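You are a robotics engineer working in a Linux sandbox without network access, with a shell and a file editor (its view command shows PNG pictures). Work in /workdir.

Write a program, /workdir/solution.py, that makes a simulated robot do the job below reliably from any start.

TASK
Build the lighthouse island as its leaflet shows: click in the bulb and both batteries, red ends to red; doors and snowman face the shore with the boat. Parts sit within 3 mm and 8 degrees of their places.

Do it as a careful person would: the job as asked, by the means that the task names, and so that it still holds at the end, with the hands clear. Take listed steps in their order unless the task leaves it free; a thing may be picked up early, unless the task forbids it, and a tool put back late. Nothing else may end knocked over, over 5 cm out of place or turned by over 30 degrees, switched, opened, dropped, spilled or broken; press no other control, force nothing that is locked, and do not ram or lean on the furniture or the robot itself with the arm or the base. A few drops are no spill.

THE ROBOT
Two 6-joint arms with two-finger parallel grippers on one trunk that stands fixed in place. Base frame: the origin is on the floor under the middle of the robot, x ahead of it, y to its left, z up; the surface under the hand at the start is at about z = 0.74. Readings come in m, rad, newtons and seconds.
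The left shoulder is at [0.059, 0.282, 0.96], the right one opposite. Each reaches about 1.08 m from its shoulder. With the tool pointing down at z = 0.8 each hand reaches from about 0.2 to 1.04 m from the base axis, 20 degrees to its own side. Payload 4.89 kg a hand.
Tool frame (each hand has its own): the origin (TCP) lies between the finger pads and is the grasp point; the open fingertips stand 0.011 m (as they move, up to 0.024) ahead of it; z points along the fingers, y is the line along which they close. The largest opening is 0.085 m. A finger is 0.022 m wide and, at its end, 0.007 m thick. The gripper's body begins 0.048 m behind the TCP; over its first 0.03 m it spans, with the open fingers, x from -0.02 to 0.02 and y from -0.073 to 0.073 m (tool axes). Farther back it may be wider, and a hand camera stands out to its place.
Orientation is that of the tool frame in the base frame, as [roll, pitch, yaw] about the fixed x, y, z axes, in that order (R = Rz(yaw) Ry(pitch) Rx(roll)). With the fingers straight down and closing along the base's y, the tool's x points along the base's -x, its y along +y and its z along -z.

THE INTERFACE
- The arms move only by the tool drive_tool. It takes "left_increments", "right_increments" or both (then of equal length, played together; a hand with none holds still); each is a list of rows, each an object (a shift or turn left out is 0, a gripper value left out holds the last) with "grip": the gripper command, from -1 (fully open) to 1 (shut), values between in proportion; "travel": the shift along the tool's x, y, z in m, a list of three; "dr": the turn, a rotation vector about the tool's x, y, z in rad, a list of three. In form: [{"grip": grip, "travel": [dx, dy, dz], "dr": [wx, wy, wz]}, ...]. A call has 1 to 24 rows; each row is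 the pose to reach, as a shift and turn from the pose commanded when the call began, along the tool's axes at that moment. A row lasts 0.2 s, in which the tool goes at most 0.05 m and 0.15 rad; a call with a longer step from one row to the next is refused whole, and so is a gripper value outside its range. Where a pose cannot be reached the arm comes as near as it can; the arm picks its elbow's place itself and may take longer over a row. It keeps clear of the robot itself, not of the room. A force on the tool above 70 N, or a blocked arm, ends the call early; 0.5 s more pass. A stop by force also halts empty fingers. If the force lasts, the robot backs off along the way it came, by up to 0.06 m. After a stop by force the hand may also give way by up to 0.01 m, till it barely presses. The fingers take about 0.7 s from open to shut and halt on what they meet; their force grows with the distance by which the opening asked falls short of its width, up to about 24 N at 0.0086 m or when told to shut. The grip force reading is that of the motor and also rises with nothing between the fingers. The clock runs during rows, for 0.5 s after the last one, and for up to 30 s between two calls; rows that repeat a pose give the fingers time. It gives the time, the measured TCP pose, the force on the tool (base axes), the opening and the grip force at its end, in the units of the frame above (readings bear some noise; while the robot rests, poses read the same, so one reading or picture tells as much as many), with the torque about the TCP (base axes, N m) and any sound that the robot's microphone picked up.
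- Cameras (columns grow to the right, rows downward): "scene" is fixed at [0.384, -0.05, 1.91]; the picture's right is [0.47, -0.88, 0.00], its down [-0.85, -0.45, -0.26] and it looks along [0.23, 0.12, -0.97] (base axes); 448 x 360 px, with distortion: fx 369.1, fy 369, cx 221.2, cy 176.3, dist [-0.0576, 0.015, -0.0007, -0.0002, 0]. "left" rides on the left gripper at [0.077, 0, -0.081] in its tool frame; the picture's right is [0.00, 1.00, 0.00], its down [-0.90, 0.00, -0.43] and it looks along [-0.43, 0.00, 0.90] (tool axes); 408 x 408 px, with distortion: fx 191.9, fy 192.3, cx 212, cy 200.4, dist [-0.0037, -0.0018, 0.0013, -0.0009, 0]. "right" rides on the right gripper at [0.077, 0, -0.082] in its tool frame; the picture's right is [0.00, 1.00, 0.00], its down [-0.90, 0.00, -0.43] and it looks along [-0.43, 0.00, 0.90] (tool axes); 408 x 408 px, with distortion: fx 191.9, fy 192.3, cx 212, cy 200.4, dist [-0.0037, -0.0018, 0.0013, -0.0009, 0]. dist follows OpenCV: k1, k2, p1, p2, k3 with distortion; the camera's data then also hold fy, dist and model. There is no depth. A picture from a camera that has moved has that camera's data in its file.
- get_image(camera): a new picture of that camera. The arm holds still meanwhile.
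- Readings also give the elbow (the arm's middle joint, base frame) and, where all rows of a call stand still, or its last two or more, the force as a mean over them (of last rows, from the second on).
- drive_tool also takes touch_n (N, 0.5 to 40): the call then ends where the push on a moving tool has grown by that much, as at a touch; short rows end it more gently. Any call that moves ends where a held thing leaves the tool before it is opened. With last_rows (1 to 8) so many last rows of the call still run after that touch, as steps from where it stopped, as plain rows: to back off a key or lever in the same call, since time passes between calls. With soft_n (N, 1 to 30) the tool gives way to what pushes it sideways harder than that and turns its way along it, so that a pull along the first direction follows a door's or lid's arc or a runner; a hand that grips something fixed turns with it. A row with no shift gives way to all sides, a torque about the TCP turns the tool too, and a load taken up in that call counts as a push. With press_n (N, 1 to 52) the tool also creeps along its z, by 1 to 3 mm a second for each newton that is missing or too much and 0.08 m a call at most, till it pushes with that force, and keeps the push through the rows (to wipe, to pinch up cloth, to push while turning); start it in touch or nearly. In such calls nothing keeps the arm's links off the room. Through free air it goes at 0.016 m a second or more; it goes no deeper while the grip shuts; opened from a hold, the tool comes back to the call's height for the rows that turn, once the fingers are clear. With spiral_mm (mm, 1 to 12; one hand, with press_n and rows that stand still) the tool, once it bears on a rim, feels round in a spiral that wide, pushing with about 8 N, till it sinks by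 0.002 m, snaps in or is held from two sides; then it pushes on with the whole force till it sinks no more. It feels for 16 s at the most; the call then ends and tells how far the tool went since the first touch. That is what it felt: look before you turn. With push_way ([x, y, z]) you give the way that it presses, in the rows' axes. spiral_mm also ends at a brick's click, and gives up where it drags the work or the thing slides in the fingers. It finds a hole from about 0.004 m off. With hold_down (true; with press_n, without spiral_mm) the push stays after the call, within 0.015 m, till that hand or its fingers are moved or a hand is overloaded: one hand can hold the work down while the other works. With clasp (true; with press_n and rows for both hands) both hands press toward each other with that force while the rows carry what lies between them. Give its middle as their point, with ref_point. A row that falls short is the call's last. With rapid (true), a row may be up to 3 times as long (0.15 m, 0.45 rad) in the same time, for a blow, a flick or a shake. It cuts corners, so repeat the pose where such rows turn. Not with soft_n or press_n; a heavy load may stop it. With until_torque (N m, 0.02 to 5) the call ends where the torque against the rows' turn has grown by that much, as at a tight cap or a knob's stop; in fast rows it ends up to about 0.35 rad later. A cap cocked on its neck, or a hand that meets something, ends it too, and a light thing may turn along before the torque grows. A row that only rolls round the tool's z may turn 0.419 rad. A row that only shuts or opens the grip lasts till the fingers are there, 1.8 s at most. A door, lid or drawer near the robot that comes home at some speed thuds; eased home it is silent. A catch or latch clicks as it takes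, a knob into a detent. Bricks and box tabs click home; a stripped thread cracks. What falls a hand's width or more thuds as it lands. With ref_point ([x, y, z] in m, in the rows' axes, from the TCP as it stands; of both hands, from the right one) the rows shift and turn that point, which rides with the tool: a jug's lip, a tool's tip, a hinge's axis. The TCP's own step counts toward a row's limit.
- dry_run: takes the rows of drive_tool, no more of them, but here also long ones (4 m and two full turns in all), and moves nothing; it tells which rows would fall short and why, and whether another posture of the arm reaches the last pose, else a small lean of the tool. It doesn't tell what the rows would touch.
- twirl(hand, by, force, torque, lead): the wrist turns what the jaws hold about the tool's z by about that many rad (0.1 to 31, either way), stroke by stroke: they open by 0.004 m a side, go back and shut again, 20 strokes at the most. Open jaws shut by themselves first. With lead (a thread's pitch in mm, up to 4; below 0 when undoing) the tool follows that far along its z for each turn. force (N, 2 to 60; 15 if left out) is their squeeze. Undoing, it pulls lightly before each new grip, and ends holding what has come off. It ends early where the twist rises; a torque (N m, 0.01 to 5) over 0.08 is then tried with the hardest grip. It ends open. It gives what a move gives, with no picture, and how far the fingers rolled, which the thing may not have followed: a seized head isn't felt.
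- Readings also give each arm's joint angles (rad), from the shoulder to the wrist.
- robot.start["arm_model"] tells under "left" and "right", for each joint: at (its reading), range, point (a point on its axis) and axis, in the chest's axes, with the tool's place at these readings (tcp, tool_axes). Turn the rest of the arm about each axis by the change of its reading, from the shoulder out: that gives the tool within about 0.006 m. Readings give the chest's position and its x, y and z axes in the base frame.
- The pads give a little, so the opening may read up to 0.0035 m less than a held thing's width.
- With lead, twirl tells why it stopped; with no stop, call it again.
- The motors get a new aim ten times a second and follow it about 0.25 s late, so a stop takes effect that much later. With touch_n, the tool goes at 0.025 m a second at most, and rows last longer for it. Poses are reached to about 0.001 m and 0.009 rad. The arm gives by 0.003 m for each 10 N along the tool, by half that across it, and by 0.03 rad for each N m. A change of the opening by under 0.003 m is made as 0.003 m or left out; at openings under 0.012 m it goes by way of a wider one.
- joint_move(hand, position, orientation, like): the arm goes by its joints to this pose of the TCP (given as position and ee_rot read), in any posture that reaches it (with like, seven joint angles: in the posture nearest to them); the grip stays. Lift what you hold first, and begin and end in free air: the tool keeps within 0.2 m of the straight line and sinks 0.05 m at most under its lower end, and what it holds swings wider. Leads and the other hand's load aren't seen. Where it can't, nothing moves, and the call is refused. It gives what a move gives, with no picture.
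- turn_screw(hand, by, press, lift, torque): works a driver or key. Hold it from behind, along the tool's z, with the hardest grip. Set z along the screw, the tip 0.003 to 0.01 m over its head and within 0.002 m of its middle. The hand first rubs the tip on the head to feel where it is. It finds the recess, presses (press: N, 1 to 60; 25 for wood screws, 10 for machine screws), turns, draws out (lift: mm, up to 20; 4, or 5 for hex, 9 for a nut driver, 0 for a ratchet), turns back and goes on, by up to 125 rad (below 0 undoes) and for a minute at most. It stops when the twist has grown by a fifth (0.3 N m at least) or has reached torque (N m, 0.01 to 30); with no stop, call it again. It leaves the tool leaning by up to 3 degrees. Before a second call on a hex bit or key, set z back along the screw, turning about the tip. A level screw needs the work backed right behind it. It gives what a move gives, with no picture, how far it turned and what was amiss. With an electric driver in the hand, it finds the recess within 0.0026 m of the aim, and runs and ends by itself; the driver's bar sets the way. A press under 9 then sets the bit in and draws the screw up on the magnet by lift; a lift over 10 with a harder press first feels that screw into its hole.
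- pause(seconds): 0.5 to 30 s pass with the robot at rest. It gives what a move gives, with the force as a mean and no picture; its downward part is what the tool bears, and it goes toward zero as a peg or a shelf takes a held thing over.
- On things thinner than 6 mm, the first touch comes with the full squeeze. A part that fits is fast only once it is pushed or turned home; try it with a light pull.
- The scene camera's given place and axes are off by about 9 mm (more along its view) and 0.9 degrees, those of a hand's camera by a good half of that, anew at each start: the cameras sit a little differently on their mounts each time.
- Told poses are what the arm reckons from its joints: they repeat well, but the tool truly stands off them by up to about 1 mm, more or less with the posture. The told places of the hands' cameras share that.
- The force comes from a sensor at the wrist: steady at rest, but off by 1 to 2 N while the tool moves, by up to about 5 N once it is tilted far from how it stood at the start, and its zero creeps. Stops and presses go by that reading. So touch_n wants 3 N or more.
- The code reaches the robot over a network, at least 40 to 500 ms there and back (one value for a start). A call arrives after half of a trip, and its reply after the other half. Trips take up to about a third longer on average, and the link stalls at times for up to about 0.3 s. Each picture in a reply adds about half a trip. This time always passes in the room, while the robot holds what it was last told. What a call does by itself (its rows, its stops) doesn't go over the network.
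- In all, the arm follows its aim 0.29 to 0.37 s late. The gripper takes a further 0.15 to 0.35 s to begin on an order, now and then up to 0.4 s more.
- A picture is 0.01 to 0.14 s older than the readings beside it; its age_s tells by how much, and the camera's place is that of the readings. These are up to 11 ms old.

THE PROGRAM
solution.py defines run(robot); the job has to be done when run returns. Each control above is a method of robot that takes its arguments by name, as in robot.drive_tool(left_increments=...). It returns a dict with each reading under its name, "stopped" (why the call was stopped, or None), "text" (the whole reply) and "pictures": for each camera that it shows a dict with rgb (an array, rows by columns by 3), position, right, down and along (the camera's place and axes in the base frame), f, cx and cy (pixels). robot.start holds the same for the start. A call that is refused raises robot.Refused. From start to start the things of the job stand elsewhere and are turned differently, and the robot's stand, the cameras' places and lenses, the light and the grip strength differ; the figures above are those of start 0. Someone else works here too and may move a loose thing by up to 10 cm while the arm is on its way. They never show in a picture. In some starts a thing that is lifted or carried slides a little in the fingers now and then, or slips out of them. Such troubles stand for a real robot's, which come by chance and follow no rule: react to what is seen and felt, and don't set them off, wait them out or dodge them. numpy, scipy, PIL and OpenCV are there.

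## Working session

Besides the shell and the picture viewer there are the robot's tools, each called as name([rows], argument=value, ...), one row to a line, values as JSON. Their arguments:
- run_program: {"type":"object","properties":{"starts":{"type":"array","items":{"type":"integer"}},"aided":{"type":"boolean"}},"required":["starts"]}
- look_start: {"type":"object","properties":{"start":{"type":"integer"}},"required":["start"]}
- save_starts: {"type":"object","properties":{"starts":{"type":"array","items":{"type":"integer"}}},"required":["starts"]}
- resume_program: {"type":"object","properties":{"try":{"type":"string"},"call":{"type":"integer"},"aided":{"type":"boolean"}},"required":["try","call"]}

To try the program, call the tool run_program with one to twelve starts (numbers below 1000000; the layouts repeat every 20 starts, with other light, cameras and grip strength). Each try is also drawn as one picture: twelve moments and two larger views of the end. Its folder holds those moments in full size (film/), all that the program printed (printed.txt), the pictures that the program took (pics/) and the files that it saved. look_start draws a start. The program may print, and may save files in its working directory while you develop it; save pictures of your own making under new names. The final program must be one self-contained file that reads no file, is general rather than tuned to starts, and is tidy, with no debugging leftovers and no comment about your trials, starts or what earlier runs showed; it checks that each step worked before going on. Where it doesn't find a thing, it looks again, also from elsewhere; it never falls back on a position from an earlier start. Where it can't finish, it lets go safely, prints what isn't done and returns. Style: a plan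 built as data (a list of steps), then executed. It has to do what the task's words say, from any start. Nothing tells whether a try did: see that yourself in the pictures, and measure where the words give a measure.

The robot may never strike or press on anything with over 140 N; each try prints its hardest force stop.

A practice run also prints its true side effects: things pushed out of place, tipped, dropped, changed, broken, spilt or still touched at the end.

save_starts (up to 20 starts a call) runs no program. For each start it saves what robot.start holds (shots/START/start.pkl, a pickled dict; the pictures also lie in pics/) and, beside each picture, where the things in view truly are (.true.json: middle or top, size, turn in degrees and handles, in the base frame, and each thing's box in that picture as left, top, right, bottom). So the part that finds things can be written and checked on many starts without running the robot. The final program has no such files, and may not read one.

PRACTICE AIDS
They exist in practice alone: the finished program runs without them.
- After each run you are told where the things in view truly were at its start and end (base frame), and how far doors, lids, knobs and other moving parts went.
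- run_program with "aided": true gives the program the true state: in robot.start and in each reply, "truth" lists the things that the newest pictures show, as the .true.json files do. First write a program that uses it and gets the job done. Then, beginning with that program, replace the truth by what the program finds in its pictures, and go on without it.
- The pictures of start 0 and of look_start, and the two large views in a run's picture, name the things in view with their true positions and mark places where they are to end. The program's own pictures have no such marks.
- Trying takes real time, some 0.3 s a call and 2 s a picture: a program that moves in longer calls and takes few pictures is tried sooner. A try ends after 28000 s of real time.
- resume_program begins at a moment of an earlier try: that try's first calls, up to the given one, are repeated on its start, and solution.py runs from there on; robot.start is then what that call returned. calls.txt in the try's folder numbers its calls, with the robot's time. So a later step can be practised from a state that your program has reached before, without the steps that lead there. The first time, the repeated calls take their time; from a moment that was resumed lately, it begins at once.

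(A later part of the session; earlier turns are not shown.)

```bash
cd /workdir && cat src/g_job.py
```

```text
# ---------------------------------------------------------------- the plan

# Where a part that lands on a rim is tried next, in mm along and across the camera's line of sight.
ALONG_FIRST = ((0, 0), (-1.3, 0), (1.3, 0), (0, 1.2), (0, -1.2), (-2.6, 0), (2.6, 0),
               (1.5, 1.6), (-1.5, -1.6), (1.5, -1.6), (-1.5, 1.6), (3.9, 0), (-3.9, 0))
ACROSS_FIRST = ((0, 0), (0, 1.2), (0, -1.2), (1.3, 0), (-1.3, 0), (0, 2.3), (0, -2.3),
                (1.5, 1.6), (-1.5, -1.6), (1.5, -1.6), (-1.5, 1.6), (2.6, 0), (-2.6, 0))


@dataclass(frozen=True, eq=False)
class Step:
    """A part, its place on the island, and the step it stands on.

    One that clicks in first rests `proud` above its place. From `drop` above that, a part glides home by itself."""
    name: str
    kind: Kind
    at: tuple
    on: str = None
    proud: float = 0
    drop: float = 3.2 * MM
    nudges: tuple = ALONG_FIRST
    gently: bool = False

    @property
    def seat(self):
        return frame(np.array(self.at) * MM)

    @property
    def turns(self):
        count = 1 if self.kind.front else self.kind.symmetry or 24
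        return np.arange(count) * 2 * np.pi / count


# The island's x runs toward the palms and its -y toward the shore with the boat.
# A part in its seat has its door or face to -y, and its red end or bow to +x.
PLAN = [
    Step("back battery", BATTERY, (21.4, 42.5, 36.8), proud=5.5 * MM, gently=True),
    Step("front battery", BATTERY, (21.4, 13.5, 36.8), proud=5.5 * MM, gently=True),
    Step("cottage", COTTAGE, (22, 28, 24)),
    Step("roof", ROOF, (22, 28, 55), on="cottage"),
    Step("widest ring", WIDEST, (-85, 18, 24)),
    Step("wide ring", WIDE, (-85, 18, 50), on="widest ring"),
    Step("medium ring", MEDIUM, (-85, 18, 76), on="wide ring"),
    Step("narrow ring", NARROW, (-85, 18, 102), on="medium ring"),
    Step("narrowest ring", NARROWEST, (-85, 18, 128), on="narrow ring"),
    Step("gallery", GALLERY, (-85, 18, 154), on="narrowest ring"),
    Step("bulb", BULB, (-85, 18, 166), on="gallery", proud=2 * MM, drop=2.4 * MM),
    Step("pane", PANE, (-85, 18, 166), on="gallery"),
    Step("dome", DOME, (-85, 18, 195), on="pane"),
    Step("back palm trunk", TRUNK, (106, 36, 24)),
    Step("front palm trunk", TRUNK, (100, -38, 24)),
    Step("back palm crown", CROWN, (106, 36, 88), on="back palm trunk"),
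    Step("front palm crown", CROWN, (100, -38, 88), on="front palm trunk"),
    Step("snowman", SNOWMAN, (-80, -46, 24)),
    Step("boat", BOAT, (0, -46, 24), drop=4.4 * MM, nudges=ACROSS_FIRST, gently=True),
]
STEPS = {step.name: step for step in PLAN}

# Places from which the table is first looked over, three pictures at a time: x, y and the tool's lean.
OVERVIEWS = [((0.52, 0.08, 0), (0.7, 0.16, 15), (0.7, -0.04, 15)),
             ((0.44, -0.08, 0), (0.62, -0.16, 15), (0.62, 0.28, 15))]

# Lines of sight past the fingers and their load, in the tool frame, the best first: ahead, and for a level hand aside.
AHEAD = np.array([far * unit((slant, 0, 1)) for far in (0.14, 0.165, 0.19, 0.23, 0.28) for slant in (-0.22, -0.4, 0)])
ASIDE = np.array([far * unit((slant, aside * side, 1)) for far in (0.165, 0.19, 0.23)
                  for slant, aside in ((-0.85, 0.6), (-0.65, 0.45), (-0.4, 0.2)) for side in (1, -1)])


# ---------------------------------------------------------------- looking

class Lookout:
    """Keeps the bench true to what the hands' cameras see."""

    def __init__(self, robot):
        self.hands = [Hand(robot, name) for name in ("left", "right")]
        self.active = self.hands[0]
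        self.bench = Bench()

    def park(self, hand):
        place = tool_pose((0.36, 0.52 * hand.side, TABLE + 0.29), 0)
        if gap(hand.tool, place) > 0.02:
            hand.travel(place, self.bench.relief())

    def use(self, hand):
        """Only one hand is over the work at a time."""
        for other in self.hands:
            if other is not hand:
                self.park(other)
        self.active = hand
        return hand

    def look_at(self, target, distance, hands=None, **choices):
        """A picture of the target from the handiest hand that can take one, or None."""
        relief = self.bench.relief()
        nearest = sorted(self.hands, key=lambda h: -h.side * target[1] - 0.15 * (h is self.active))
        for hand in hands or nearest:
            pose = hand.vantage(target, distance, relief, **choices)
            if pose is not None:
                self.use(hand).travel(pose, relief, OPEN)
                return hand.look()
        return None

    def look_down(self, places):
        """Pictures from high over the places."""
        views = []
        for x, y, lean in places:
            self.active.travel(tool_pose((x, y, TABLE + 0.31), 0, lean * DEG), self.bench.relief())
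            views.append(self.active.look())
        return views

    def survey(self):
        """Finds the leaflet, the island and the parts, and how each camera sits."""
        bench, views = self.bench, []
        for places in OVERVIEWS:
            self.use(self.hands[0])
            views += self.look_down(places)
            score, bench.leaflet = find_leaflet(views[-2:])
            places = [view.on_level([pixel], TABLE)[0] for view in views[-3:]
                      for pixel in seeds(view, "sand", 6)[:2]]
            trace("leaflet score", score)  # dev
            if score > 0.6 and places:
                bench.island = find_island(views[-3:], places, np.arange(12) * 30 * DEG)
                if self.calibrate(self.hands[0]):
                    break
        else:
            raise Missing("the island and its leaflet are not to be seen")
        self.sweep(half_table(1), self.hands[:1])
        if not self.calibrate(self.use(self.hands[1])):
            raise Missing("the right camera does not find the island")
        self.sweep(half_table(-1), self.hands[1:])
        bench.widen()

    def calibrate(self, hand):
        """Measures the camera's mount on the island; tells whether all pictures then agree."""
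        bench = self.bench
        for _ in range(3):
            middle = apply(bench.island, (0, 0, SAND - TABLE))
            views = [self.look_at(middle, distance, [hand], leans=(lean, lean - 10, lean + 10),
                                  yaws=(yaw + np.array([0, 15, -15, 30, -30])) * DEG)
                     for yaw, lean, distance in ((0, -20, 0.26), (90, 0, 0.22), (0, 25, 0.22), (-90, -5, 0.2))]
            views = [view for view in views if view]
            if len(views) > 1:
                mount, island = calibrate(views, bench.island)
                scores = [firm_support(view, ISLAND.mesh, island) for view in views]
                trace("mount", hand.name, untwist(mount) / MM, np.array(scores))  # dev
                if min(scores) > 0.35:
                    hand.mount, bench.island = mount, island
                    return True
            self.recover_island()
        return False

    def follow_island(self, views, covers=()):
        """Follows the island in close pictures, or looks for it anew; tells whether it has stayed about in place."""
        bench = self.bench
        covers = [*covers, *bench.buildings()]
        starts = [bench.island @ frame((x * MM, y * MM, 0)) for x, y in ((0, 0), (2.5, 0), (-2.5, 0), (0, 2.5), (0, -2.5))]
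        island = max((refine(ISLAND.mesh, start, views, (0.003, 0.003, 0, 0, 0, 0.02), covers) for start in starts),
                     key=lambda pose: support(views[0], ISLAND.mesh, pose, covers))
        score = firm_support(views[0], ISLAND.mesh, island, covers)
        trace("island", (island - bench.island)[:2, 3] / MM, (yaw_of(island) - yaw_of(bench.island)) / DEG, score)  # dev
        if score > 0.32:
            bench.island = island
        return score > 0.32 or self.recover_island() < 4 * MM

    def recover_island(self):
        """Looks for the island round its last place; tells how far it has moved."""
        bench, before = self.bench, self.bench.island
        x, y = min(before[0, 3], 0.72) - 0.04, before[1, 3]
        views = self.look_down([(x, y - 0.05, 0), (x, y + 0.05, 0)])
        found = []
        for turn in (0, 30, -30, 60, -60, 180):
            island = find_island(views, [before[:3, 3]], yaw_of(before) + (turn + np.array([-10, 10])) * DEG)
            covers = [(step.kind.mesh, island @ pose) for step, pose in bench.built.items()]
            island = refine(ISLAND.mesh, island, views, (0.01, 0.01, 0, 0, 0, 0.05), covers, (7, 5, 4, 3, 2, 1.5))
            found.append((np.mean([firm_support(view, ISLAND.mesh, island, covers) for view in views]), island))
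            if found[-1][0] > 0.5:
                break
        score, island = max(found, key=lambda f: f[0])
        trace("island anew", score, (island - before)[:2, 3] / MM, wrap(yaw_of(island) - yaw_of(before)) / DEG)  # dev
        if score > 0.25:
            bench.island = island
        return gap(bench.island, before) + 0.1 * abs(wrap(yaw_of(bench.island) - yaw_of(before)))

    def sweep(self, places, hands=None, fallen=False, till=None, stray=None, heading=0):
        """Looks at the places one by one, or only till a part of the given kind shows."""
        for x, y, *_ in places:
            if till and self.bench.best(till):
                return
            for back in (0, 0.04, 0.08, 0.12, 0.16):
                view = self.look_at(np.array([x - back, y, TABLE]), 0.28, hands,
                                    yaws=(heading + np.array([0, 15, -15])) * DEG)
                if view:
                    self.bench.notice(view, fallen, stray)
                    break

    def places(self):
        """Places from which pictures cover the whole work area, the handiest first."""
        near, side = self.active.tool[:2, 3], self.active.side
        return sorted([self.bench.island[:2, 3], *half_table(1), *half_table(-1), *NEAR_RIM],
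                      key=lambda place: np.linalg.norm(place - near) + (place[1] * side < -0.1))

    def find(self, kind):
        """The part, looked for all over the table and from three sides if its place is not known."""
        for heading in (0, 90, -90):
            self.sweep(self.places(), fallen=True, till=kind, heading=heading)
        if self.bench.best(kind) is None:
            raise Missing(f"no {kind.name} is to be seen")
        return self.bench.best(kind)

    def refind(self, view, thing):
        """The thing as a close picture shows it; trouble if it is no longer there or lies another way."""
        kind, rest, covers = thing.kind, thing.rest, self.bench.bodies(thing)
        spots = [thing.spot]
        if not len(kind.mesh.hoops):
            spots.append(settle([view], kind, rest, thing.spot, 0.012, 15 * DEG * bool(rest.turns))[1])
        again = max((sharpen(view, kind, rest, spot, covers, (6, 4, 3, 2, 1.5, 1.5)) for spot in spots),
                    key=lambda t: t.score)
        trace("refind", kind.name, again.score, (again.spot - thing.spot)[:2, 3] / MM, wrap(yaw_of(again.spot) - yaw_of(thing.spot)) / DEG)  # dev
        others = [sharpen(view, kind, other, spot, covers) for other in kind.rests if again.score < 0.6
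                  and other is not rest for spot in guesses(view, kind, other, thing.spot[2, 3], thing.spans)]
        trace("others", [(kind.rests.index(o.rest), round(float(o.score), 2)) for o in others]) if others else 0  # dev
        if again.score < max([0.28, *(other.score - 0.05 for other in others)]):
            self.bench.dismiss(thing)
            self.bench.add(others)
            raise Trouble(f"the {kind.name} is not as it was seen", thing.spot[:3, 3])
        self.bench.forget(thing)
        self.bench.loose.insert(0, replace(again, faced=thing.faced and gap(again.spot, thing.spot) < 5 * MM))
        return self.bench.loose[0]

    def face(self, thing):
        """The thing with its door or face found, if that shows from a side that a camera can get to."""
        kind, found = thing.kind, None
        sides, unseen = list(DEGREES[::15]), kind.alike.astype(float)
        while sides:
            gains = np.maximum(np.cos(DEGREES - np.array(sides)[:, None]) - 0.81, 0) @ unseen
            if not gains.any():
                break
            headings = yaw_of(thing.spot) + np.array(sides) + 90 * DEG
            k = np.argmax(np.where(gains, 0.15 * gains - abs(wrap(headings - yaw_of(self.active.tool))) / 4, -9))
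            side = sides.pop(k)
            view = self.look_at(thing.spot[:3, 3] + 0.02 * UP, 0.14, leans=(30, 20, 40, 12),
                                yaws=headings[k] + np.array([0, -10, 10]) * DEG)
            if view is None:
                continue
            thing = self.refind(view, thing)
            turn, clarity, in_view = find_front(view, kind, thing.pose, self.bench.bodies(thing))
            unseen[in_view] = 0
            found = turn if clarity > kind.front.sure else found
            if clarity > 0.5 and not kind.symmetry and abs(wrap(turn - side)) > 25 * DEG:
                unseen[round(turn / DEG)] = 500
            elif clarity > kind.front.sure:
                break
        if found is not None:
            thing.spot, thing.faced = thing.spot @ frame(yaw=found), True
        return thing

    def find_built(self, step, views, covers=()):
        """The pose of a built part in the pictures, and how well it shows."""
        mesh, due = step.kind.mesh, self.bench.island @ self.bench.built[step]
        covers = [*covers, *self.bench.buildings(step)]
        ranges = np.array((0.004, 0.004, 0.002 * (len(views) > 1), 0, 0, 0.05 * bool(step.kind.symmetry)))
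        poses = [refine(mesh, pose, views, ranges / 2, covers)
                 for pose in (due, *locate(views[0], mesh, due, due, ranges, covers))]
        scores = [np.mean([support(view, mesh, pose, covers) for view in views]) for pose in poses]
        return poses[np.argmax(scores)], max(scores)

    def find_seat(self, step, views, covers):
        """Where the part goes: on its place, within the play of the part under it. None if the island has moved."""
        bench = self.bench
        if step.on is None:
            return bench.island @ step.seat if self.follow_island(views, covers) else None
        seat, under = bench.island @ step.seat, STEPS[step.on]
        pose, score = self.find_built(under, views, covers)
        trace("under", (inverse(bench.island) @ pose - under.seat)[:3, 3] / MM, score)  # dev
        if score < 0.3:
            if self.recover_island() > 2 * MM:
                return None
            raise Trouble(f"the {under.name} is not where it was", seat[:3, 3])
        off = (seat - pose)[:3, 3] * (1, 1, 0)
        place = pose[:3, 3] + unit(off) * min(np.linalg.norm(off), 0.6 * MM * (not step.proud))
        return frame(place + (step.at[2] - under.at[2]) * MM * UP, yaw=yaw_of(pose if under.kind.symmetry else seat))


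# ---------------------------------------------------------------- handling

class Builder(Lookout):
    def pick(self, route):
< truncated lines 288-326 >
...vot, (0.0005, 0, 0.012, 0, 0, 0)) if pose[2, 3] < due[2, 3]]
        turned = [pose for pose in locate(view, mesh, due, pivot, (0.006, 0, 0.012, 0, 0.5, 0))
                  if np.linalg.norm(untwist(inverse(due) @ pose)[3:]) > 5 * DEG]
        gains = [support(view, mesh, pose) - steady - doubt
                 for poses, doubt in ((sunk, 0.18), (turned, 0.36)) for pose in poses]
        if max(gains, default=0) <= 0:
            return steady > 0.18 and abs(hand.opening - load.width) < 2 * MM
        best = int(np.argmax(gains))
        pose = (sunk + turned)[best]
        trace("  SLID", gains[best], untwist(inverse(pivot) @ pose @ inverse(due) @ pivot)[[0, 2, 4]] / (MM, MM, DEG))  # dev
        load.pose, load.outline = inverse(view.tool) @ pose, view.traced(mesh, pose)
        return best < len(sunk)

    def carry(self, hand, goal):
        """Brings the load to where the camera sees both it and its goal. A level hand looks from two places."""
        relief, tool, views = self.bench.relief(), goal @ inverse(hand.load.pose), []
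        sights = ASIDE if is_level(tool) else AHEAD
        stands = np.array([shifted(tool, goal[:3, 3] - target) for target in apply(tool, LENS[:3, 3] + sights)])
        costs = hand.costs(stands, relief, hand.cloud()) + np.linspace(0, 10, len(stands))
        while np.isfinite(costs.min()) and len(views) < 1 + is_level(tool):
            best = costs.argmin()
            hand.travel(stands[best], relief)
            views.insert(0, hand.look())
            angles = angle_between(sights, sights[best])
            costs += np.where(angles > 5 * DEG, -8 * angles, np.inf)
        return views

    def put_down(self, hand, *goals):
        """Sets the load down on bare table, in the goal pose if it can and else the way it lay, and looks at it."""
        load, relief = hand.load, self.bench.relief()
        kind, rest = load.thing.kind, load.thing.rest

        def tool_for(pose):
            tool = pose @ inverse(load.pose)
            return shifted(tool, max(0, TABLE + MM - apply(tool, hand.cloud())[:, 2].min()) * UP)

        def poses():
            yield from goals
            for spot in self.bench.free_spots(hand.tool[:3, 3])[:8]:
                turned = [spot @ frame(yaw=yaw) @ rest.pose for yaw in DEGREES[::30]]
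                tools = np.array([tool_for(each) for each in turned])
                costs = hand.costs(tools, relief, hand.cloud()) + 0.3 * hand.turning(tools)
                if np.isfinite(costs.min()):
                    yield turned[costs.argmin()]

        for pose in poses():
            views, place = self.carry(hand, pose), apply(pose, kind.mesh.middle)
            if views and is_bare(views[0], place, [(kind.mesh, views[0].tool @ load.pose)]):
                steady = self.follow_load(hand, views[0])
                hand.approach(shifted(tool_for(pose), (0.02 if steady else 0.045) * UP), relief)
                hand.lower(shifted(tool_for(pose), -0.007 * UP), gently=True)
                trace("put down", kind.name, place[:2], (hand.tool - tool_for(pose))[2, 3] / MM, lean_of(hand.tool) / DEG, hand.force)  # dev
                hand.look()  # dev
                hand.let_go(SLACK)
                hand.withdraw()
                spot = pose @ inverse(rest.pose)
                if spot[2, 2] > 0.999:
                    self.bench.add([Thing(kind, rest, spot, 0.4)])
                self.sweep([place], fallen=True)
                return
            self.bench.shunned.append(frame(place))
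        raise Trouble(f"there is no room to put the {kind.name} down")

    def restage(self, thing, suits):
        """Moves the thing to a free spot, turned so that it suits; tells whether it could."""
        relief = self.bench.relief(thing)
        for spot in self.bench.free_spots(thing.spot[:3, 3])[:8]:
            turned = [replace(thing, spot=spot @ frame(yaw=yaw)) for yaw in DEGREES[::30]]
            found = list(routes(self.hands, thing, thing.rest.grips, [t.pose for t in turned if suits(t)], relief))
            if found:
                route = min(found, key=lambda r: r.cost)
                trace("restage", thing.kind.name, route.hand.name, route.cost, spot[:2, 3])  # dev
                self.pick(route)
                self.put_down(route.hand, route.goal)
                return True
        return False

    def take_aim(self, step, route, turn):
        """Brings the load before its seat, and finds that in a picture of both."""
        hand, load, bench = route.hand, route.hand.load, self.bench
        for _ in range(3):
            views = self.carry(hand, bench.island @ step.seat @ turn)
            if not views:
                raise Trouble(f"the place for the {step.name} cannot be seen")
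            if not self.follow_load(hand, views[0]):
                raise Trouble(f"the {step.name} has turned in the fingers")
            seat = self.find_seat(step, views, [(step.kind.mesh, view.tool @ load.pose) for view in views])
            if seat is not None:
                return seat @ turn
            tool = shifted(bench.island @ step.seat @ turn @ inverse(load.pose), step.proud * UP)
            if np.isinf(hand.costs(tool[None], bench.relief(), jaw_cloud(route.grip, RELEASE))[0]):
                break
        raise Trouble("the island has been moved")

    def set_in(self, step, route):
        """Lowers the load into its seat. From a rim it is tried again close by; from anything higher, aimed anew."""
        hand, load, bench, seat = route.hand, route.hand.load, self.bench, None
        turn = frame(yaw=yaw_of(route.goal) - yaw_of(bench.island))
        for _ in range(4):
            before, seat = seat, self.take_aim(step, route, turn)
            hand.clicked = False
            if before is None or gap(before, seat) > 1.5 * MM:
                nudges = iter(np.array(step.nudges) * MM)
            for k, nudge in enumerate(islice(nudges, 5)):
                goal = shifted(seat, frame(yaw=yaw_of(hand.tool))[:3, :2] @ nudge) @ inverse(load.pose)
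                if k:
                    raised = shifted(hand.aim, 0.008 * UP)
                    hand.arrive(hand.line(raised, shifted(goal, (raised - goal)[2, 3] * UP)))
                else:
                    hand.approach(shifted(goal, 0.022 * UP), bench.relief())
                hand.lower(shifted(goal, (step.proud - 2.5 * MM) * UP), step.gently)
                stop = hand.stopped  # dev
                view = hand.look()
                if not is_level(goal) and not self.follow_load(hand, view):
                    raise Trouble(f"the {step.name} has turned in the fingers")
                height = (view.tool @ load.pose - seat)[2, 3] - step.proud
                trace("set", step.name, k, height / MM, (view.tool - goal)[:2, 3] / MM, hand.force, bool(stop), hand.clicked, lean_of(goal) / DEG, nudge / MM)  # dev
                if height < step.drop:
                    hand.let_go(RELEASE + MM)
                    bench.built[step] = inverse(bench.island) @ seat
                    bench.doubted.add(step)
                    bench.unclicked = step if step.proud else None
                    return
                if height > 12 * MM:
                    break
        raise Trouble(f"the {step.name} does not go in")

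    def press(self, step):
        """Presses the part with shut fingers till it has clicked."""
        hand, relief = self.active, self.bench.relief()
        seat = self.bench.island @ self.bench.built[step]
        tips = np.array([*seat[:2, 3], apply(seat, step.kind.mesh.points)[:, 2].max() + tip_length(0)])
        tools = np.array([tool_pose(tips, yaw_of(seat) + yaw * DEG) for yaw in (0, 90, 180, 270)])
        costs = hand.costs(frame(0.008 * UP) @ tools, relief, hand.cloud(0)) + 0.3 * hand.turning(tools)
        tool = tools[costs.argmin()]
        hand.travel(shifted(tool, 0.04 * UP), relief)
        hand.look()  # dev
        hand.set_opening(0)
        hand.arrive(hand.line(shifted(tool, 0.012 * UP)))
        hand.lower(shifted(tool, -0.002 * UP), gently=True)
        trace("touch", (hand.tool - tool)[:3, 3] / MM, hand.force, hand.clicked)  # dev
        for force in (12, 20, 28):
            hand.drive([hand.aim] * 5, press_n=force)
            trace("press", (hand.tool - tool)[:3, 3] / MM, hand.force, hand.clicked)  # dev
            height = (hand.tool - tool)[2, 3]
            if hand.clicked or height < -4 * MM:
                break
        hand.aim = hand.tool
        hand.arrive(hand.line(shifted(tool, 0.035 * UP)))
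        self.bench.unclicked = None
        if not hand.clicked:
            self.bench.loosen(step, shifted(seat, max(height, 0) * UP))
            raise Trouble(f"the {step.name} does not click in")

    def fit(self, step):
        """One go at a step: it sets the part in, or else stands it up or moves things so that the next go can."""
        thing, bench = self.find(step.kind), self.bench
        trace("thing", step.kind.rests.index(thing.rest), thing.spot[:3, 3], thing.score)  # dev
        unfaced = step.kind.front and not thing.faced and not thing.rest.onward
        if unfaced:
            thing = self.face(thing)
            unfaced = not thing.faced
        relief, seat = bench.relief(thing), shifted(bench.island @ step.seat, step.proud * UP)
        goals = [seat @ frame(yaw=turn) for turn in step.turns if not unfaced]

        def ways(lying):
            if lying.rest.onward:
                return rightings(self.hands, lying, spots, relief)
            return list(routes(self.hands, lying, lying.rest.finals, goals, relief))

        spots = bench.free_spots(thing.spot[:3, 3])[:3] if thing.rest.onward else []
        route = min(ways(thing), key=lambda r: r.cost + 0.5 * (r.hand is not self.active), default=None)
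        if route:
            trace("route", route.hand.name, route.cost, yaw_of(route.thing.spot @ route.grasp) / DEG, lean_of(route.grasp) / DEG, angle_between(route.goal[:3, 2], UP) / DEG, route.slack / MM)  # dev
            self.pick(route)
            if thing.rest.onward:
                self.put_down(route.hand, route.goal)
            else:
                self.set_in(step, route)
        elif not self.restage(thing, lambda lying: unfaced or ways(lying)):
            near = sorted((other for other in bench.loose if other is not thing), key=lambda t: gap(t.spot, thing.spot))
            if not any(gap(other.spot, thing.spot) < 0.1 and self.restage(other, bool) for other in near[:3]):
                bench.dismiss(thing)
                raise Trouble(f"the {step.kind.name} cannot be got at")

    def check(self, step):
        """Looks at a built part, from more sides if in doubt. One that is seen out of place counts as loose again."""
        bench, kind, wrong = self.bench, step.kind, 0
        for aside in (0, 70, -70):
            due = bench.island @ bench.built[step]
            heading = yaw_of(due) + (90 + aside / 4) * DEG if kind.front else yaw_of(self.active.tool) + aside * DEG
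            view = self.look_at(apply(due, kind.mesh.middle), 0.16, leans=(20, 30, 10, 0),
                                yaws=heading + np.array([0, 15, -15, 30, -30]) * DEG)
            if view is None or (step.on is None and not self.follow_island([view])):
                continue
            pose, score = self.find_built(step, [view])
            miss = untwist(inverse(bench.island @ bench.built[step]) @ pose)
            trace("check", step.name, miss[[0, 1, 5]] / (MM, MM, DEG), score)  # dev
            if score < 0.4:
                continue
            right = np.linalg.norm(miss[:2]) < (2.7 if kind.symmetry else 4) * MM and abs(miss[5]) < 4.5 * DEG
            if kind.front:
                turn, clarity, in_view = find_front(view, kind, pose, bench.buildings(step))
                if not in_view[0] and clarity < kind.front.sure:
                    continue
                right &= clarity > 0.35 and abs(turn) < 5 * DEG
            if right:
                bench.built[step] = inverse(bench.island) @ pose
                return
            wrong += 1
            if wrong > 1 and not step.proud:
                bench.loosen(step, pose)
                raise Trouble(f"the {step.name} is out of place")
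        trace("CHECK FAILED")  # dev
        if self.recover_island() > 4 * MM:
            raise Trouble("the island has been moved")
        for place in self.places():
            self.sweep([place], fallen=True, stray=kind)
            strays = sum(thing.kind is kind and thing.score > bench.SURE for thing in bench.loose)
            if strays > sum(other.kind is kind for other in PLAN if other not in bench.built):
                del bench.built[step]
                raise Trouble(f"the {step.name} has not stayed in its place", bench.island[:3, 3])

    def work(self):
        """Takes the steps in order, each till it is done and checked. After trouble it looks at what has changed."""
        bench, goes, places = self.bench, Counter(), []
        while bench.undone() and max(goes.values(), default=0) < 16:
            step = bench.undone()[0]
            goes[step] += 1
            self.mark(step)  # dev
            try:
                if self.active.load:
                    self.put_down(self.active)
                while places:
                    self.sweep([places.pop()], fallen=True)
                if step not in bench.built:
                    self.fit(step)
                elif step is bench.unclicked:
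                    self.press(step)
                else:
                    self.check(step)
                    bench.doubted.remove(step)
            except Missing:
                raise
            except Trouble as trouble:
                print(f"{step.name}: {trouble}")
                trace("TROUBLE", trouble)  # dev
                if trouble.place is not None:
                    places.append(trouble.place)
                    if np.linalg.norm((trouble.place - bench.island[:3, 3])[:2]) < 0.17:
                        bench.doubt()

    def mark(self, step): pass  # dev
    def leave(self):
        """Puts down what is still held and takes both hands away from the work."""
        for hand in sorted(self.hands, key=lambda h: h is not self.active):
            try:
                if hand.load:
                    self.put_down(hand)
                self.park(hand)
            except Trouble as trouble:
                print(trouble)


def run(robot):
    builder = Builder(robot)
    robot.builder = builder  # dev
    try:
        builder.survey()
        trace("loose", [(t.kind.name, round(float(t.score), 2)) for t in builder.bench.loose])  # dev
        builder.work()
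        if not builder.bench.undone():
            builder.bench.doubt()
            builder.work()
    except Trouble as trouble:
        print(trouble)
    builder.leave()
    left = [step.name for step in builder.bench.undone()]
    print("Not done: " + ", ".join(left) if left else "The lighthouse island is built.")
```

```bash
cd /workdir && sed -n 284,330p src/g_job.py; cat src/f_bench.py
```

```text
# ---------------------------------------------------------------- handling

class Builder(Lookout):
    def pick(self, route):
        """Takes the part as a picture from over it shows it, and measures how it sits in the fingers."""
        hand, grip, thing, kind = self.use(route.hand), route.grip, route.thing, route.thing.kind
        opening = min(grip.width * MM + route.slack, OPEN)
        grasp = thing.spot @ route.grasp
        height = apply(thing.pose, kind.mesh.points)[:, 2].max() - apply(grasp, (0, 0, tip_length(opening)))[2]
        hand.tried.append(grasp)
        hand.travel(shifted(grasp, (height + 0.022) * UP), self.bench.relief(), opening)
        faced, thing = thing.faced, self.refind(hand.look(), thing)
        if faced and not thing.faced:
            raise Trouble(f"the {kind.name} has been moved")
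        grasp = thing.spot @ route.grasp
        hand.drive(hand.line(shifted(grasp, (height + 0.012) * UP), grasp), touch_n=7)
        if gap(hand.tool, grasp) > (0.002 if hand.stopped else 0.004):
            raise Trouble(f"the fingers met something beside the {kind.name}", grasp[:3, 3])
        hand.set_opening(0)
        trace("gripped", kind.name, hand.opening / MM, (hand.tool - grasp)[:3, 3] / MM, hand.force)  # dev
        self.bench.forget(thing)
        if not -grip.give < hand.opening / MM - grip.width < 4:
            hand.set_opening(max(opening, hand.opening + 4 * MM))
            hand.arrive(hand.line(shifted(grasp, (height + 0.03) * UP)))
            raise Trouble(f"the fingers missed the {kind.name}", grasp[:3, 3])
        view = hand.look()
        along = frame(thing.spot[:3, 3], yaw=yaw_of(view.tool))
        pose = shifted(thing.pose, along[:3, 1] * ((view.tool - along)[:3, 3] @ along[:3, 1]))
        before = pose  # dev
        pose = refine(kind.mesh, pose, [view], (0.002, 0.0005, 0, 0, 0, 0.02 * bool(thing.rest.turns)), pivot=along)
        trace("held", untwist(inverse(along) @ pose @ inverse(before) @ along)[[0, 1, 5]] / (MM, MM, DEG), support(view, kind.mesh, pose))  # dev
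        hand.load = Load(thing, hand.opening, inverse(view.tool) @ pose, view.traced(kind.mesh, pose))

    def follow_load(self, hand, view):
        """Follows a load that has slid in the fingers; tells whether it has not turned in them."""
        load = hand.load
        mesh, due = load.thing.kind.mesh, view.tool @ load.pose
        steady = max(view.agreement(load.outline), support(view, mesh, due))
        trace("load", steady)  # dev
        if steady > 0.55:
            return True
        pivot = frame(apply(view.tool, (0, 0, 0.012)), yaw=yaw_of(view.tool))
        sunk = [pose for pose in locate(view, mesh, due, pivot, (0.0005, 0, 0.012, 0, 0, 0)) if pose[2, 3] < due[2, 3]]
        turned = [pose for pose in locate(view, mesh, due, pivot, (0.006, 0, 0.012, 0, 0.5, 0))
                  if np.linalg.norm(untwist(inverse(due) @ pose)[3:]) > 5 * DEG]
        gains = [support(view, mesh, pose) - steady - doubt
                 for poses, doubt in ((sunk, 0.18), (turned, 0.36)) for pose in poses]
# ---------------------------------------------------------------- what is where

def half_table(side):
    """Places from which pictures cover the left (1) or right (-1) half of the table."""
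    return [(x, y * side) for y, xs in ((0.13, (0.46, 0.7, 0.95)), (0.39, (0.95, 0.7, 0.46))) for x in xs]


NEAR_RIM = [(0.3, 0.2), (0.3, -0.2)]


class Bench:
    """What is known of the table: island, leaflet, loose parts, the parts built in, and which to press or check."""
    LIKELY, SURE = 0.33, 0.5

    def __init__(self):
        self.island = self.leaflet = None
        self.inner = np.array([(0.43, -0.2), (0.75, 0.2)])
        self.loose = []
        self.mistaken = []
        self.shunned = []
        self.built = {}
        self.doubted = set()
        self.unclicked = None

    def undone(self):
        return [step for step in PLAN if step not in self.built or step in self.doubted]

    def doubt(self):
        """Asks for a check of each built part that has no other over it."""
        built = [step for step in PLAN if step in self.built]
        self.doubted |= {step for k, step in enumerate(built)
                         if all(np.linalg.norm((step.seat - later.seat)[:2, 3]) > 0.02 for later in built[k + 1:])}

    def buildings(self, without=None):
        return [(step.kind.mesh, self.island @ pose) for step, pose in self.built.items() if step is not without]

    def fixtures(self):
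        bodies = [] if self.leaflet is None else [(LEAFLET, self.leaflet)]
        if self.island is not None:
            bodies += [(ISLAND.mesh, self.island), *self.buildings()]
        return bodies

    def bodies(self, without=None):
        return self.fixtures() + [thing.body for thing in self.loose if not (without and thing.overlaps(without))]

    def relief(self, without=None):
        return Relief(self.bodies(without), sum(self.lacking(0).values()) <= 1, self.inner)

    def widen(self):
        """Takes the table to reach as far to the sides as parts lie on it."""
        sides = [thing.spot[1, 3] for thing in self.loose if thing.score > self.SURE]
        self.inner[:, 1] = max(min(sides + [-0.25]) + 0.05, -0.42), max(sides + [0.25]) - 0.05

    def lacking(self, score):
        """How many parts of each kind are neither built in nor seen so clearly."""
        needed = Counter(step.kind for step in PLAN if step not in self.built)
        return needed - Counter(thing.kind for thing in self.loose if thing.score > score)

    def forget(self, thing):
        self.loose = [other for other in self.loose if not other.overlaps(thing)]

    def dismiss(self, thing):
        """Forgets a sighting that came to nothing; one like it counts again only if it is clear."""
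        self.forget(thing)
        self.mistaken.append(thing)

    def loosen(self, step, pose):
        """A built part that has to be set in anew."""
        del self.built[step]
        rest = step.kind.upright
        self.loose.insert(0, Thing(step.kind, rest, pose @ inverse(rest.pose), 1.0))

    def add(self, things):
        """Of sightings at one place, the clearest stays."""
        kept = []
        for thing in sorted(self.loose + things, key=lambda t: -t.score):
            suspect = any(other.rest is thing.rest and gap(other.spot, thing.spot) < 0.008 for other in self.mistaken)
            if thing.score > (self.SURE if suspect else self.LIKELY) and not any(map(thing.overlaps, kept)):
                kept.append(thing)
        self.loose = kept

    def notice(self, view, fallen=False, stray=None):
        """Drops what the picture shows to be gone, and adds the parts still needed, and the stray kind, that it shows.

        If parts may have fallen, the lacking ones are looked for in every way that they can lie, also on the island."""
        covers, found = self.fixtures(), []
        for thing in self.loose:
            points = apply(thing.pose, thing.kind.mesh.cloud[::5])
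            if gap(thing.spot, view.pose) < 0.4 and view.sees(points).all() and view.sees(
                    points + MM * UP, self.bodies(thing)).mean() > 0.9:
                again = sharpen(view, thing.kind, thing.rest, thing.spot, covers)
                if again.score < 0.2:
                    self.forget(thing)
                found.append(replace(again, faced=thing.faced))
        self.add(found)

        def wanted(places):
            free = (np.linalg.norm(places - view.eye, axis=1) < 0.5) & (abs(places[:, 1]) < WORK_HALF_WIDTH + 0.01)
            on_island = (abs(apply(inverse(self.island), places)[:, :2]) < (0.13, 0.07)).all(1)
            free &= on_island == (places[:, 2] > SAND - MM)
            for thing in self.loose:
                free &= ~thing.spans(places) | (thing.score < self.SURE)
            free[free] = view.sees(places[free] + 8 * MM * UP, covers)
            return free

        kinds = dict.fromkeys(step.kind for step in PLAN if step not in self.built or step.kind is stray)
        lost = [*self.lacking(self.SURE), stray] if fallen else []
        self.add([sharpen(view, kind, rest, spot, covers) for kind in kinds
                  for rest, level in (product(kind.rests, (TABLE, SAND)) if kind in lost else [(kind.rests[0], TABLE)])
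                  for spot in guesses(view, kind, rest, level, wanted)])

    def best(self, kind):
        return next((thing for thing in self.loose if thing.kind is kind), None)

    def free_spots(self, near):
        """Free places on the table within easy reach, well apart, the roomiest and nearest first."""
        (x0, y0), (x1, y1) = self.inner
        places = np.mgrid[x0:x1:0.02, y0:y1:0.02, 0:1].reshape(3, -1).T + TABLE * UP
        room = self.relief().room(places)
        merit = np.minimum(room, 0.12) - 0.15 * np.linalg.norm(places - near, axis=1) - 0.2 * abs(places[:, 0] - 0.52)
        spots = []
        for place in places[room > 0.06][np.argsort(-merit[room > 0.06])]:
            if all(gap(frame(place), spot) > 0.07 for spot in spots + self.shunned[-3:]):
                spots.append(frame(place))
        return spots


# ---------------------------------------------------------------- ways to take and set down

Route = namedtuple("Route", "cost hand thing grip grasp goal slack")
FINGER_HALF, SLACK, RELEASE = 11, 14 * MM, 7 * MM


@lru_cache(maxsize=None)
def grasps(grip):
    """The tool poses of a grip, in the frame of the part's spot. Tips that a lean lifts far reach farther ahead."""
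    tools = []
    for yaw, lean in product(grip.yaws, np.array(grip.leans) * DEG):
        x, y, z = grip.tips
        z -= grip.past * np.cos(lean)
        rise = max(0, grip.floor + FINGER_HALF * abs(np.sin(lean)) - z)
        if rise < 3.5 or not grip.final:
            ahead = grip.past * np.sin(lean) + (0 if rise < 3.5 else rise / np.tan(lean))
            place = apply(frame((x, y, z), yaw=yaw * DEG), (ahead, 0, rise))
            tips = tool_pose(place * MM, yaw * DEG, lean)
            tools.append(tips @ frame((0, 0, -tip_length(grip.width * MM))))
    return np.array(tools)


def jaw_cloud(grip, wider):
    return np.r_[hand_cloud(round(grip.width)), hand_cloud(round(min(grip.width * MM + wider, OPEN) / MM))]


def routes(hands, thing, grips, goals, relief):
    """The best way for each hand and grip to bring the thing into one of the goal poses."""
    for hand, grip in product(hands if len(goals) else (), grips):
        taking = thing.spot @ grasps(grip)
        wide, narrow = (hand.costs(taking, relief, jaw_cloud(grip, slack), 0.05) for slack in (SLACK, RELEASE))
        first = np.minimum(wide, narrow + 3) + 3 * abs(lean_of(taking)) + hand.staleness(taking)
        first += 0.2 * hand.turning(taking)
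        setting = np.array(goals)[:, None] @ inverse(thing.rest.pose) @ grasps(grip)
        goal, grasp = np.nonzero(np.isfinite(first) & (abs(setting[..., 2, 1]) < 0.02))
        if not len(goal):
            continue
        setting = setting[goal, grasp]
        costs = first[grasp] + hand.costs(setting, relief, jaw_cloud(grip, RELEASE), 0.04)
        costs += 0.3 * abs(postures(hand.side, setting)[1] - postures(hand.side, taking)[1][grasp])
        costs += 2 * max(0, -hand.side * thing.spot[1, 3]) + (0 if grip.final else 2 + 2 * lean_of(setting) ** 2)
        costs += np.linalg.norm((setting - thing.spot)[:, :2, 3], axis=1)
        best, k = costs.argmin(), grasp[costs.argmin()]
        if np.isfinite(costs[best]):
            slack = SLACK if wide[k] < narrow[k] + 3 else RELEASE
            yield Route(costs[best], hand, thing, grip, grasps(grip)[k], goals[goal[best]], slack)


def rightings(hands, thing, spots, relief):
    """The ways to put a fallen thing down on one of the spots, as upright as can be."""
    spots = [spot @ frame(yaw=yaw) for spot in spots for yaw in DEGREES[::30]]
    turned = [replace(thing, spot=thing.spot @ frame(yaw=yaw)) for yaw in DEGREES[::360 if thing.rest.turns else 45]]
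    for pose in thing.rest.onward:
        found = [route for each in turned for route in routes(hands, each, each.rest.grips, spots @ pose, relief)]
        if found:
            return found
    return []
```

```bash
cd /workdir && cat src/e_arm.py
```

```text
# ---------------------------------------------------------------- room to move

SHOULDER, OTHER_ARM = np.array([0.06, 0.42, 0.96]), np.array([0.06, -0.35, 0.98])
UPPER_ARM, FOREARM, SIDESTEP, WRIST, HAND = 0.425, 0.392, 0.134, 0.1, 0.242


def tool_pose(place, yaw, lean=0.0):
    """The tool with its closing line level. At yaw 0 its camera is behind it and it leans ahead."""
    c, s = np.cos(lean), np.sin(lean)
    return frame(place, yaw=yaw) @ frame(axes=[[-c, 0, s], [0, 1, 0], [-s, 0, -c]])


def lean_of(tool):
    return np.arctan2(-tool[..., 2, 0], -tool[..., 2, 2])


def is_level(tool):
    """Whether the fingers point sideways."""
    return abs(lean_of(tool)) > 70 * DEG


def postures(side, tools):
    """For each tool pose: the arm's strain (infinite out of reach), its last joint, and points in its links."""
    mirror = np.array([1, side, 1])
    x, z, place = (tools[:, :3, k] * mirror for k in (0, 2, 3))
    wrist = place - HAND * z - SHOULDER
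    flat = np.maximum(np.hypot(wrist[:, 0], wrist[:, 1]), SIDESTEP)
    heading = np.arctan2(wrist[:, 1], wrist[:, 0]) + np.arcsin(SIDESTEP / flat)
    out = np.c_[np.cos(heading), np.sin(heading), 0 * heading]
    across = np.cross(UP, out)
    link = unit(np.cross(z, across))
    knuckle = wrist - WRIST * link
    r, h = (knuckle * out).sum(1), knuckle[:, 2]
    elbow = np.arccos(np.clip((r * r + h * h - UPPER_ARM ** 2 - FOREARM ** 2) / (2 * UPPER_ARM * FOREARM), -1, 1))
    slope = np.arctan2(r, h) - np.arctan2(FOREARM * np.sin(elbow), UPPER_ARM + FOREARM * np.cos(elbow)) + elbow
    bend = slope + np.arctan2(link[:, 2], (link * out).sum(1))
    roll = np.arctan2((np.cross(link, x) * z).sum(1), -(link * x).sum(1))
    forearm = knuckle + SIDESTEP * across
    back = -np.sin(slope)[:, None] * out - np.cos(slope)[:, None] * UP
    links = SHOULDER + np.stack([wrist + 0.04 * z, wrist, wrist - 0.02 * z, knuckle, (knuckle + forearm) / 2, forearm,
                                 forearm + 0.07 * back, forearm + 0.14 * back], 1)
    slack = np.array([elbow - 0.22, 2.76 - elbow, 2.97 - abs(roll), bend + 1, 4.6 - bend, 10 * (r - 0.12),
                      0.9 - abs((z * across).sum(1)), 4 * (np.linalg.norm(links - OTHER_ARM, axis=2).min(1) - 0.27)])
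    return np.where(slack.min(0) > 0, (np.maximum(1 - slack / 0.35, 0) ** 2).sum(0), np.inf), roll, links * mirror


class Relief:
    """The heights of what stands on the table, as maps grown sideways by several margins.

    It is `complete` if it has all the parts, and `inner` gives the corners of an area well off the table's edges.
    Other people's things may stand beside the work area, so a bank is taken to rise there."""
    CELL, CORNER, SHAPE = 2 * MM, np.array([0.1, -0.9]), np.array([700, 900])
    MARGINS = (0, 4, 8, 14)
    LINK = 56

    def __init__(self, bodies, complete, inner):
        self.complete, self.inner = complete, inner
        outside = abs(self.CORNER[1] + self.CELL * np.arange(self.SHAPE[1])) - WORK_HALF_WIDTH
        heights = np.tile(np.where(outside > 0, TABLE + outside, 0).astype(np.float32), (self.SHAPE[0], 1))
        for mesh, pose in bodies:
            points = apply(pose, mesh.coat)
            np.maximum.at(heights, self.cells(points), points[:, 2].astype(np.float32))
        self.maps = {m: cv2.dilate(heights, cv2.getStructuringElement(cv2.MORPH_ELLIPSE, (m + 1, m + 1)))
                     for m in (*self.MARGINS, self.LINK)}

    def cells(self, points):
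        return tuple(np.clip(np.round((points[..., k] - self.CORNER[k]) / self.CELL).astype(int), 0, self.SHAPE[k] - 1)
                     for k in (0, 1))

    def depths(self, points, margins):
        """For each margin, how far the points lie under the grown things."""
        cells = self.cells(points)
        return [self.maps[m][cells] - points[..., 2] for m in margins]

    def room(self, places):
        """How far each place is from the nearest thing."""
        bare = (self.maps[0] == 0).astype(np.uint8)
        return cv2.distanceTransform(bare, cv2.DIST_L2, 5)[self.cells(places)] * self.CELL

    def outside(self, places):
        """How far each place is out of the inner area."""
        return np.linalg.norm(places[:, :2] - np.clip(places[:, :2], *self.inner), axis=1)

    def blocks(self, eye, target):
        line = np.linspace(eye, target + 0.03 * unit(eye - target), 80)
        return (self.depths(line, [4])[0] > 0).any()


def spread_out(tools, cloud):
    return cloud @ tools[:, :3, :3].transpose(0, 2, 1) + tools[:, None, :3, 3]


# ---------------------------------------------------------------- a hand

class Trouble(Exception):
    """A step did not go as it should; the job looks again and tries anew. `place` is where things may have changed."""

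    def __init__(self, what, place=None):
        super().__init__(what)
        self.place = place


class Missing(Trouble):
    """Something is not to be found, though it has been looked for everywhere."""


@dataclass
class Load:
    """A thing in the fingers: how it lay, the opening on it, its pose in the tool frame and its edges in the camera."""
    thing: Thing
    width: float
    pose: np.ndarray
    outline: Outline


class Hand:
    """An arm. `tool` is its measured pose, in the frame of its pictures, and `aim` the pose last commanded."""
    ROW, LOADED_ROW, TURN = 0.046, 0.03, 0.14
    CRUISE, LOW = TABLE + 0.088, TABLE + 0.03

    def __init__(self, robot, name):
        self.robot, self.name, self.side = robot, name, 1 if name == "left" else -1
        self.read_offset, self.mount, self.load, self.clicked = np.zeros(3), np.eye(4), None, False
        self.tried = []
        self.read(robot.start)
        self.aim = self.tool
        self.tint = View(robot.start["pictures"][name], self.mount, self.opening).tint

    def read(self, reply):
        axes = Rotation.from_euler("xyz", reply[self.name + "_ee_rot"]).as_matrix()
        self.tool = frame(reply[self.name + "_position"] + self.read_offset, axes)
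        self.opening = reply[self.name + "_width"]
        self.force = np.array(reply[self.name + "_ft_force"])  # dev
        self.stopped = reply["stopped"]
        self.clicked |= "snap" in reply["text"]

    def look(self):
        picture = self.robot.get_image(camera=self.name)["pictures"][self.name]
        view = View(picture, self.mount, self.opening, self.tint)
        change = 0.3 * (view.tool - self.tool)[:3, 3]
        self.read_offset = self.read_offset + change
        self.tool, self.aim = shifted(self.tool, change), shifted(self.aim, change)
        return view

    def cloud(self, opening=None):
        """Points all over the hand and what it holds."""
        points = hand_cloud(round((self.opening if opening is None else opening) / MM))
        return np.r_[points, apply(self.load.pose, self.load.thing.kind.mesh.cloud)] if self.load else points

    def costs(self, tools, relief, cloud, lift=0.0):
        """How awkward each pose is; infinite where something is in the way, or it or the way up is out of reach."""
        _, first, same = np.unique(np.round(tools, 4).reshape(-1, 16) + 0.0, axis=0,
                                   return_index=True, return_inverse=True)
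        strain, _, links = postures(self.side, tools[first])
        strain[(relief.depths(links, [relief.LINK])[0] > -relief.LINK * MM).any(1)] = np.inf
        strain[links[:, :, 2].min(1) < TABLE + 0.07] = np.inf
        able = np.flatnonzero(np.isfinite(strain))
        points = spread_out(tools[first[able]], cloud)
        depths = relief.depths(points, relief.MARGINS)
        crowd = np.array([(depth > -margin * MM / 2).sum(1) for margin, depth in zip(relief.MARGINS, depths)])
        strain[able] += np.where((crowd[0] > 0) | (points[:, :, 2].min(1, initial=2) < TABLE), np.inf,
                                 np.log1p(crowd[1:]).T @ (0.8, 0.4, 0.2))
        raised = tools[first[able]]
        raised[:, 2, 3] += np.maximum(depths[1].max(1, initial=-1) + 0.012, lift)
        strain[able] += postures(self.side, raised)[0]
        return strain[same.ravel()]

    def path(self, start, goal, relief, cloud):
        """Legs up, over everything and down to the goal, or None.

        Where all things are known, a load is led round them and kept low, so that it cannot fall far."""
        turn, share = wrap(yaw_of(goal) - yaw_of(start)), np.linspace(0, 1, 41)
        way, ends = (goal - start)[:3, 3], np.zeros(len(share))
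        far, low = np.linalg.norm(way[:2]), bool(self.load) and relief.complete
        places, leans = start[:3, 3] + np.outer(share, way), np.linspace(lean_of(start), lean_of(goal), len(share))
        if low:
            floor, slope = self.LOW, max(1.1 * far, 0.1)
            ends[[0, -1]] = places[[0, -1], 2] - places[:, 2].min()
            places[:, 2] = places[:, 2].min()
        else:
            floor = np.minimum(self.CRUISE, TABLE + 0.025 + far * np.minimum(share, 1 - share))
            slope = max(1.5 * far, 0.15)
        for margin, turn in product((14, 4), (turn, turn - np.copysign(2 * np.pi, turn))):
            found = []
            for bow in (0, 0.12, -0.12, 0.25, -0.25):
                bowed = places + np.outer(bow * np.sin(np.pi * share), np.cross(UP, way))
                tools = np.array(list(map(tool_pose, bowed, yaw_of(start) + share * turn, leans)))
                points, links = spread_out(tools, cloud), postures(self.side, tools)[2]
                need = np.max([ends, floor - points[:, :, 2].min(1), relief.depths(points, [margin])[0].max(1) + 0.012,
                               relief.depths(links, [relief.LINK])[0].max(1) + 0.065], axis=0)
                lift = (need - slope * abs(share[:, None] - share)).max(1)
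                tools[:, 2, 3] += lift
                strain, roll, _ = postures(self.side, tools)
                if np.isfinite(strain[1:]).all() and abs(np.diff(roll)).max() < 1:
                    found.append((low * np.mean(lift + 2 * relief.outside(bowed)) + 0.03 * abs(bow), tools))
            if found:
                tools = min(found, key=lambda f: f[0])[1]
                return [[start, tools[0]], list(tools), [tools[-1], goal]]
        return None

    def rows(self, poses):
        """Poses a row apart along a leg, with a soft start and end."""
        steps = [untwist(inverse(a) @ b) for a, b in zip(poses, poses[1:])]
        stride = self.LOADED_ROW if self.load else self.ROW
        times = np.cumsum([0] + [max(np.linalg.norm(s[:3]) / stride, np.linalg.norm(s[3:]) / self.TURN, 1e-6)
                                 for s in steps])
        count = int(np.ceil(times[-1]))
        rows = []
        for t in (np.arange(count) + 0.5) / count * times[-1] if times[-1] > 0.3 else ():
            k = np.searchsorted(times, t) - 1
            rows.append(poses[k] @ twist(steps[k] * (t - times[k]) / (times[k + 1] - times[k])))
        return rows + [poses[-1]] * int(times[-1] > 0.005)

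    def drive(self, rows, opening=None, since=0, **options):
        """Plays the rows, with the opening from row `since` on; tells whether they ran to their end."""
        grip = {} if opening is None else {"grip": float(np.clip(1 - 2 * opening / 0.0856, -1, 1))}
        for first in range(0, len(rows), 24):
            steps = [untwist(inverse(self.aim) @ pose) for pose in rows[first:first + 24]]
            increments = [dict(travel=s[:3].tolist(), dr=s[3:].tolist(), **(grip if k >= since else {}))
                          for k, s in enumerate(steps, first)]
            try:
                self.read(self.robot.drive_tool(**{self.name + "_increments": increments}, **options))
            except self.robot.Refused as refusal:
                raise Trouble(f"the {self.name} arm refused a move: {refusal}") from None
            self.aim = self.tool if self.stopped else rows[first + len(steps) - 1]
            if self.load and self.opening < self.load.width - min(4 * MM, self.load.width / 2):
                name, self.load = self.load.thing.kind.name, None
                self.withdraw()
                raise Trouble(f"the {name} slipped out of the fingers", self.tool[:3, 3])
            if self.stopped:
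                return False
        return True

    def arrive(self, rows, opening=None, since=0):
        """Plays the rows in free air. An arm that lags gets time, and what it is then still off is made up."""
        goal = rows[-1]
        for attempt in range(3):
            if not self.drive(rows, opening, since):
                raise Trouble(f"the {self.name} hand was stopped on its way: {self.stopped}", self.tool[:3, 3])
            miss = untwist(inverse(goal) @ self.tool)
            if abs(miss[:3]).max() < 1.6 * MM and abs(miss[3:]).max() < DEG:
                self.aim = goal @ twist(0.2 * miss)
                return
            trace("lag", attempt, miss[:3] / MM, miss[3:] / DEG)  # dev
            self.aim = self.tool if attempt else goal
            rows = self.rows([self.aim, goal]) + [goal]
        if gap(self.tool, goal) > 0.01:
            raise Trouble(f"the {self.name} hand does not get where it should")

    def line(self, *goals):
        """Rows straight from pose to pose."""
        return [row for leg in zip((self.aim, *goals), goals) for row in self.rows(leg)] or [goals[-1]]

    def lower(self, goal, gently):
        """Slowly straight down till it touches or is at the goal."""
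        force, stride = (4, 1.1 * MM) if gently else (6, 2 * MM)
        drop = (self.aim - goal)[2, 3]
        heights = np.linspace(drop, 0, 2 + int(abs(drop) / stride))[1:]
        self.drive([shifted(goal, height * UP) for height in heights], touch_n=force)
        on_line = shifted(goal, (self.tool - goal)[2, 3] * UP)
        if self.stopped and gap(self.tool, on_line) < 1.5 * MM:
            self.aim = on_line

    def withdraw(self):
        """Straight up, clear of what has left the fingers."""
        self.drive(self.line(shifted(self.aim, 0.055 * UP)))

    def set_opening(self, opening):
        self.drive([self.aim], opening)

    def let_go(self, wider):
        self.load = None
        self.set_opening(min(self.opening + wider, OPEN))

    def travel(self, goal, relief, opening=None):
        """To the goal over everything, by way of an easy posture if need be; it ends at rest."""
        before, after = self.cloud(), self.cloud(opening)
        legs = self.path(self.aim, goal, relief, np.r_[before, after])
        if legs is None:
            easy = tool_pose((0.5, 0.2 * self.side, TABLE + 0.3), 0)
            first, second = self.path(self.aim, easy, relief, before), self.path(easy, goal, relief, after)
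            if first is None or second is None:
                raise Trouble(f"the {self.name} hand has no way there")
            legs = first + second
        rows = [self.rows(leg) for leg in legs]
        self.arrive(sum(rows, []) + [goal], opening, sum(map(len, rows[:-2])))

    def approach(self, goal, relief):
        """To a goal nearby: level at the greater height and then down, if that way is clear."""
        level = max(goal[2, 3], self.aim[2, 3])
        start, end = (shifted(pose, (level - pose[2, 3]) * UP) for pose in (self.aim, goal))
        between = np.array([start @ twist(share * untwist(inverse(start) @ end)) for share in np.linspace(0, 1, 20)])
        if (relief.depths(spread_out(between, self.cloud()), [4])[0] > -MM).any():
            self.travel(goal, relief)
        else:
            self.arrive(self.line(start, end, goal) + [goal])

    def turning(self, tools):
        """How far the wrist has to turn to each pose."""
        return abs(postures(self.side, tools)[1] - postures(self.side, self.tool[None])[1])

    def staleness(self, tools):
        """A cost for grasps like those tried before; after several tries it is infinite."""
        like = sum(np.exp(-(((tools - tried) * (2, 2, 2, 40)) ** 2).sum((1, 2))) for tried in self.tried)
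        return np.where(like > 2.5, np.inf, 3 * like)

    def vantage(self, target, distance, relief, yaws=None, leans=(0, 12, -12, 24, 36)):
        """The handiest pose from which the camera has the target in its clear field, or None."""
        yaws = np.arange(-165, 180, 15) * DEG if yaws is None else yaws
        aim = LENS[:3, 3] + distance * unit((-0.25, 0, 1))
        tools = np.array([tool_pose((0, 0, 0), yaw, lean * DEG) for yaw in yaws for lean in leans])
        tools[:, :3, 3] = target - tools[:, :3, :3] @ aim
        costs = self.costs(tools, relief, self.cloud(OPEN)) + 2 * abs(lean_of(tools) - leans[0] * DEG)
        costs += 0.4 * self.turning(tools)
        for k in np.argsort(costs)[:np.isfinite(costs).sum()]:
            if not relief.blocks(apply(tools[k], LENS[:3, 3]), target + 0.03 * UP):
                return tools[k]
        return None
```

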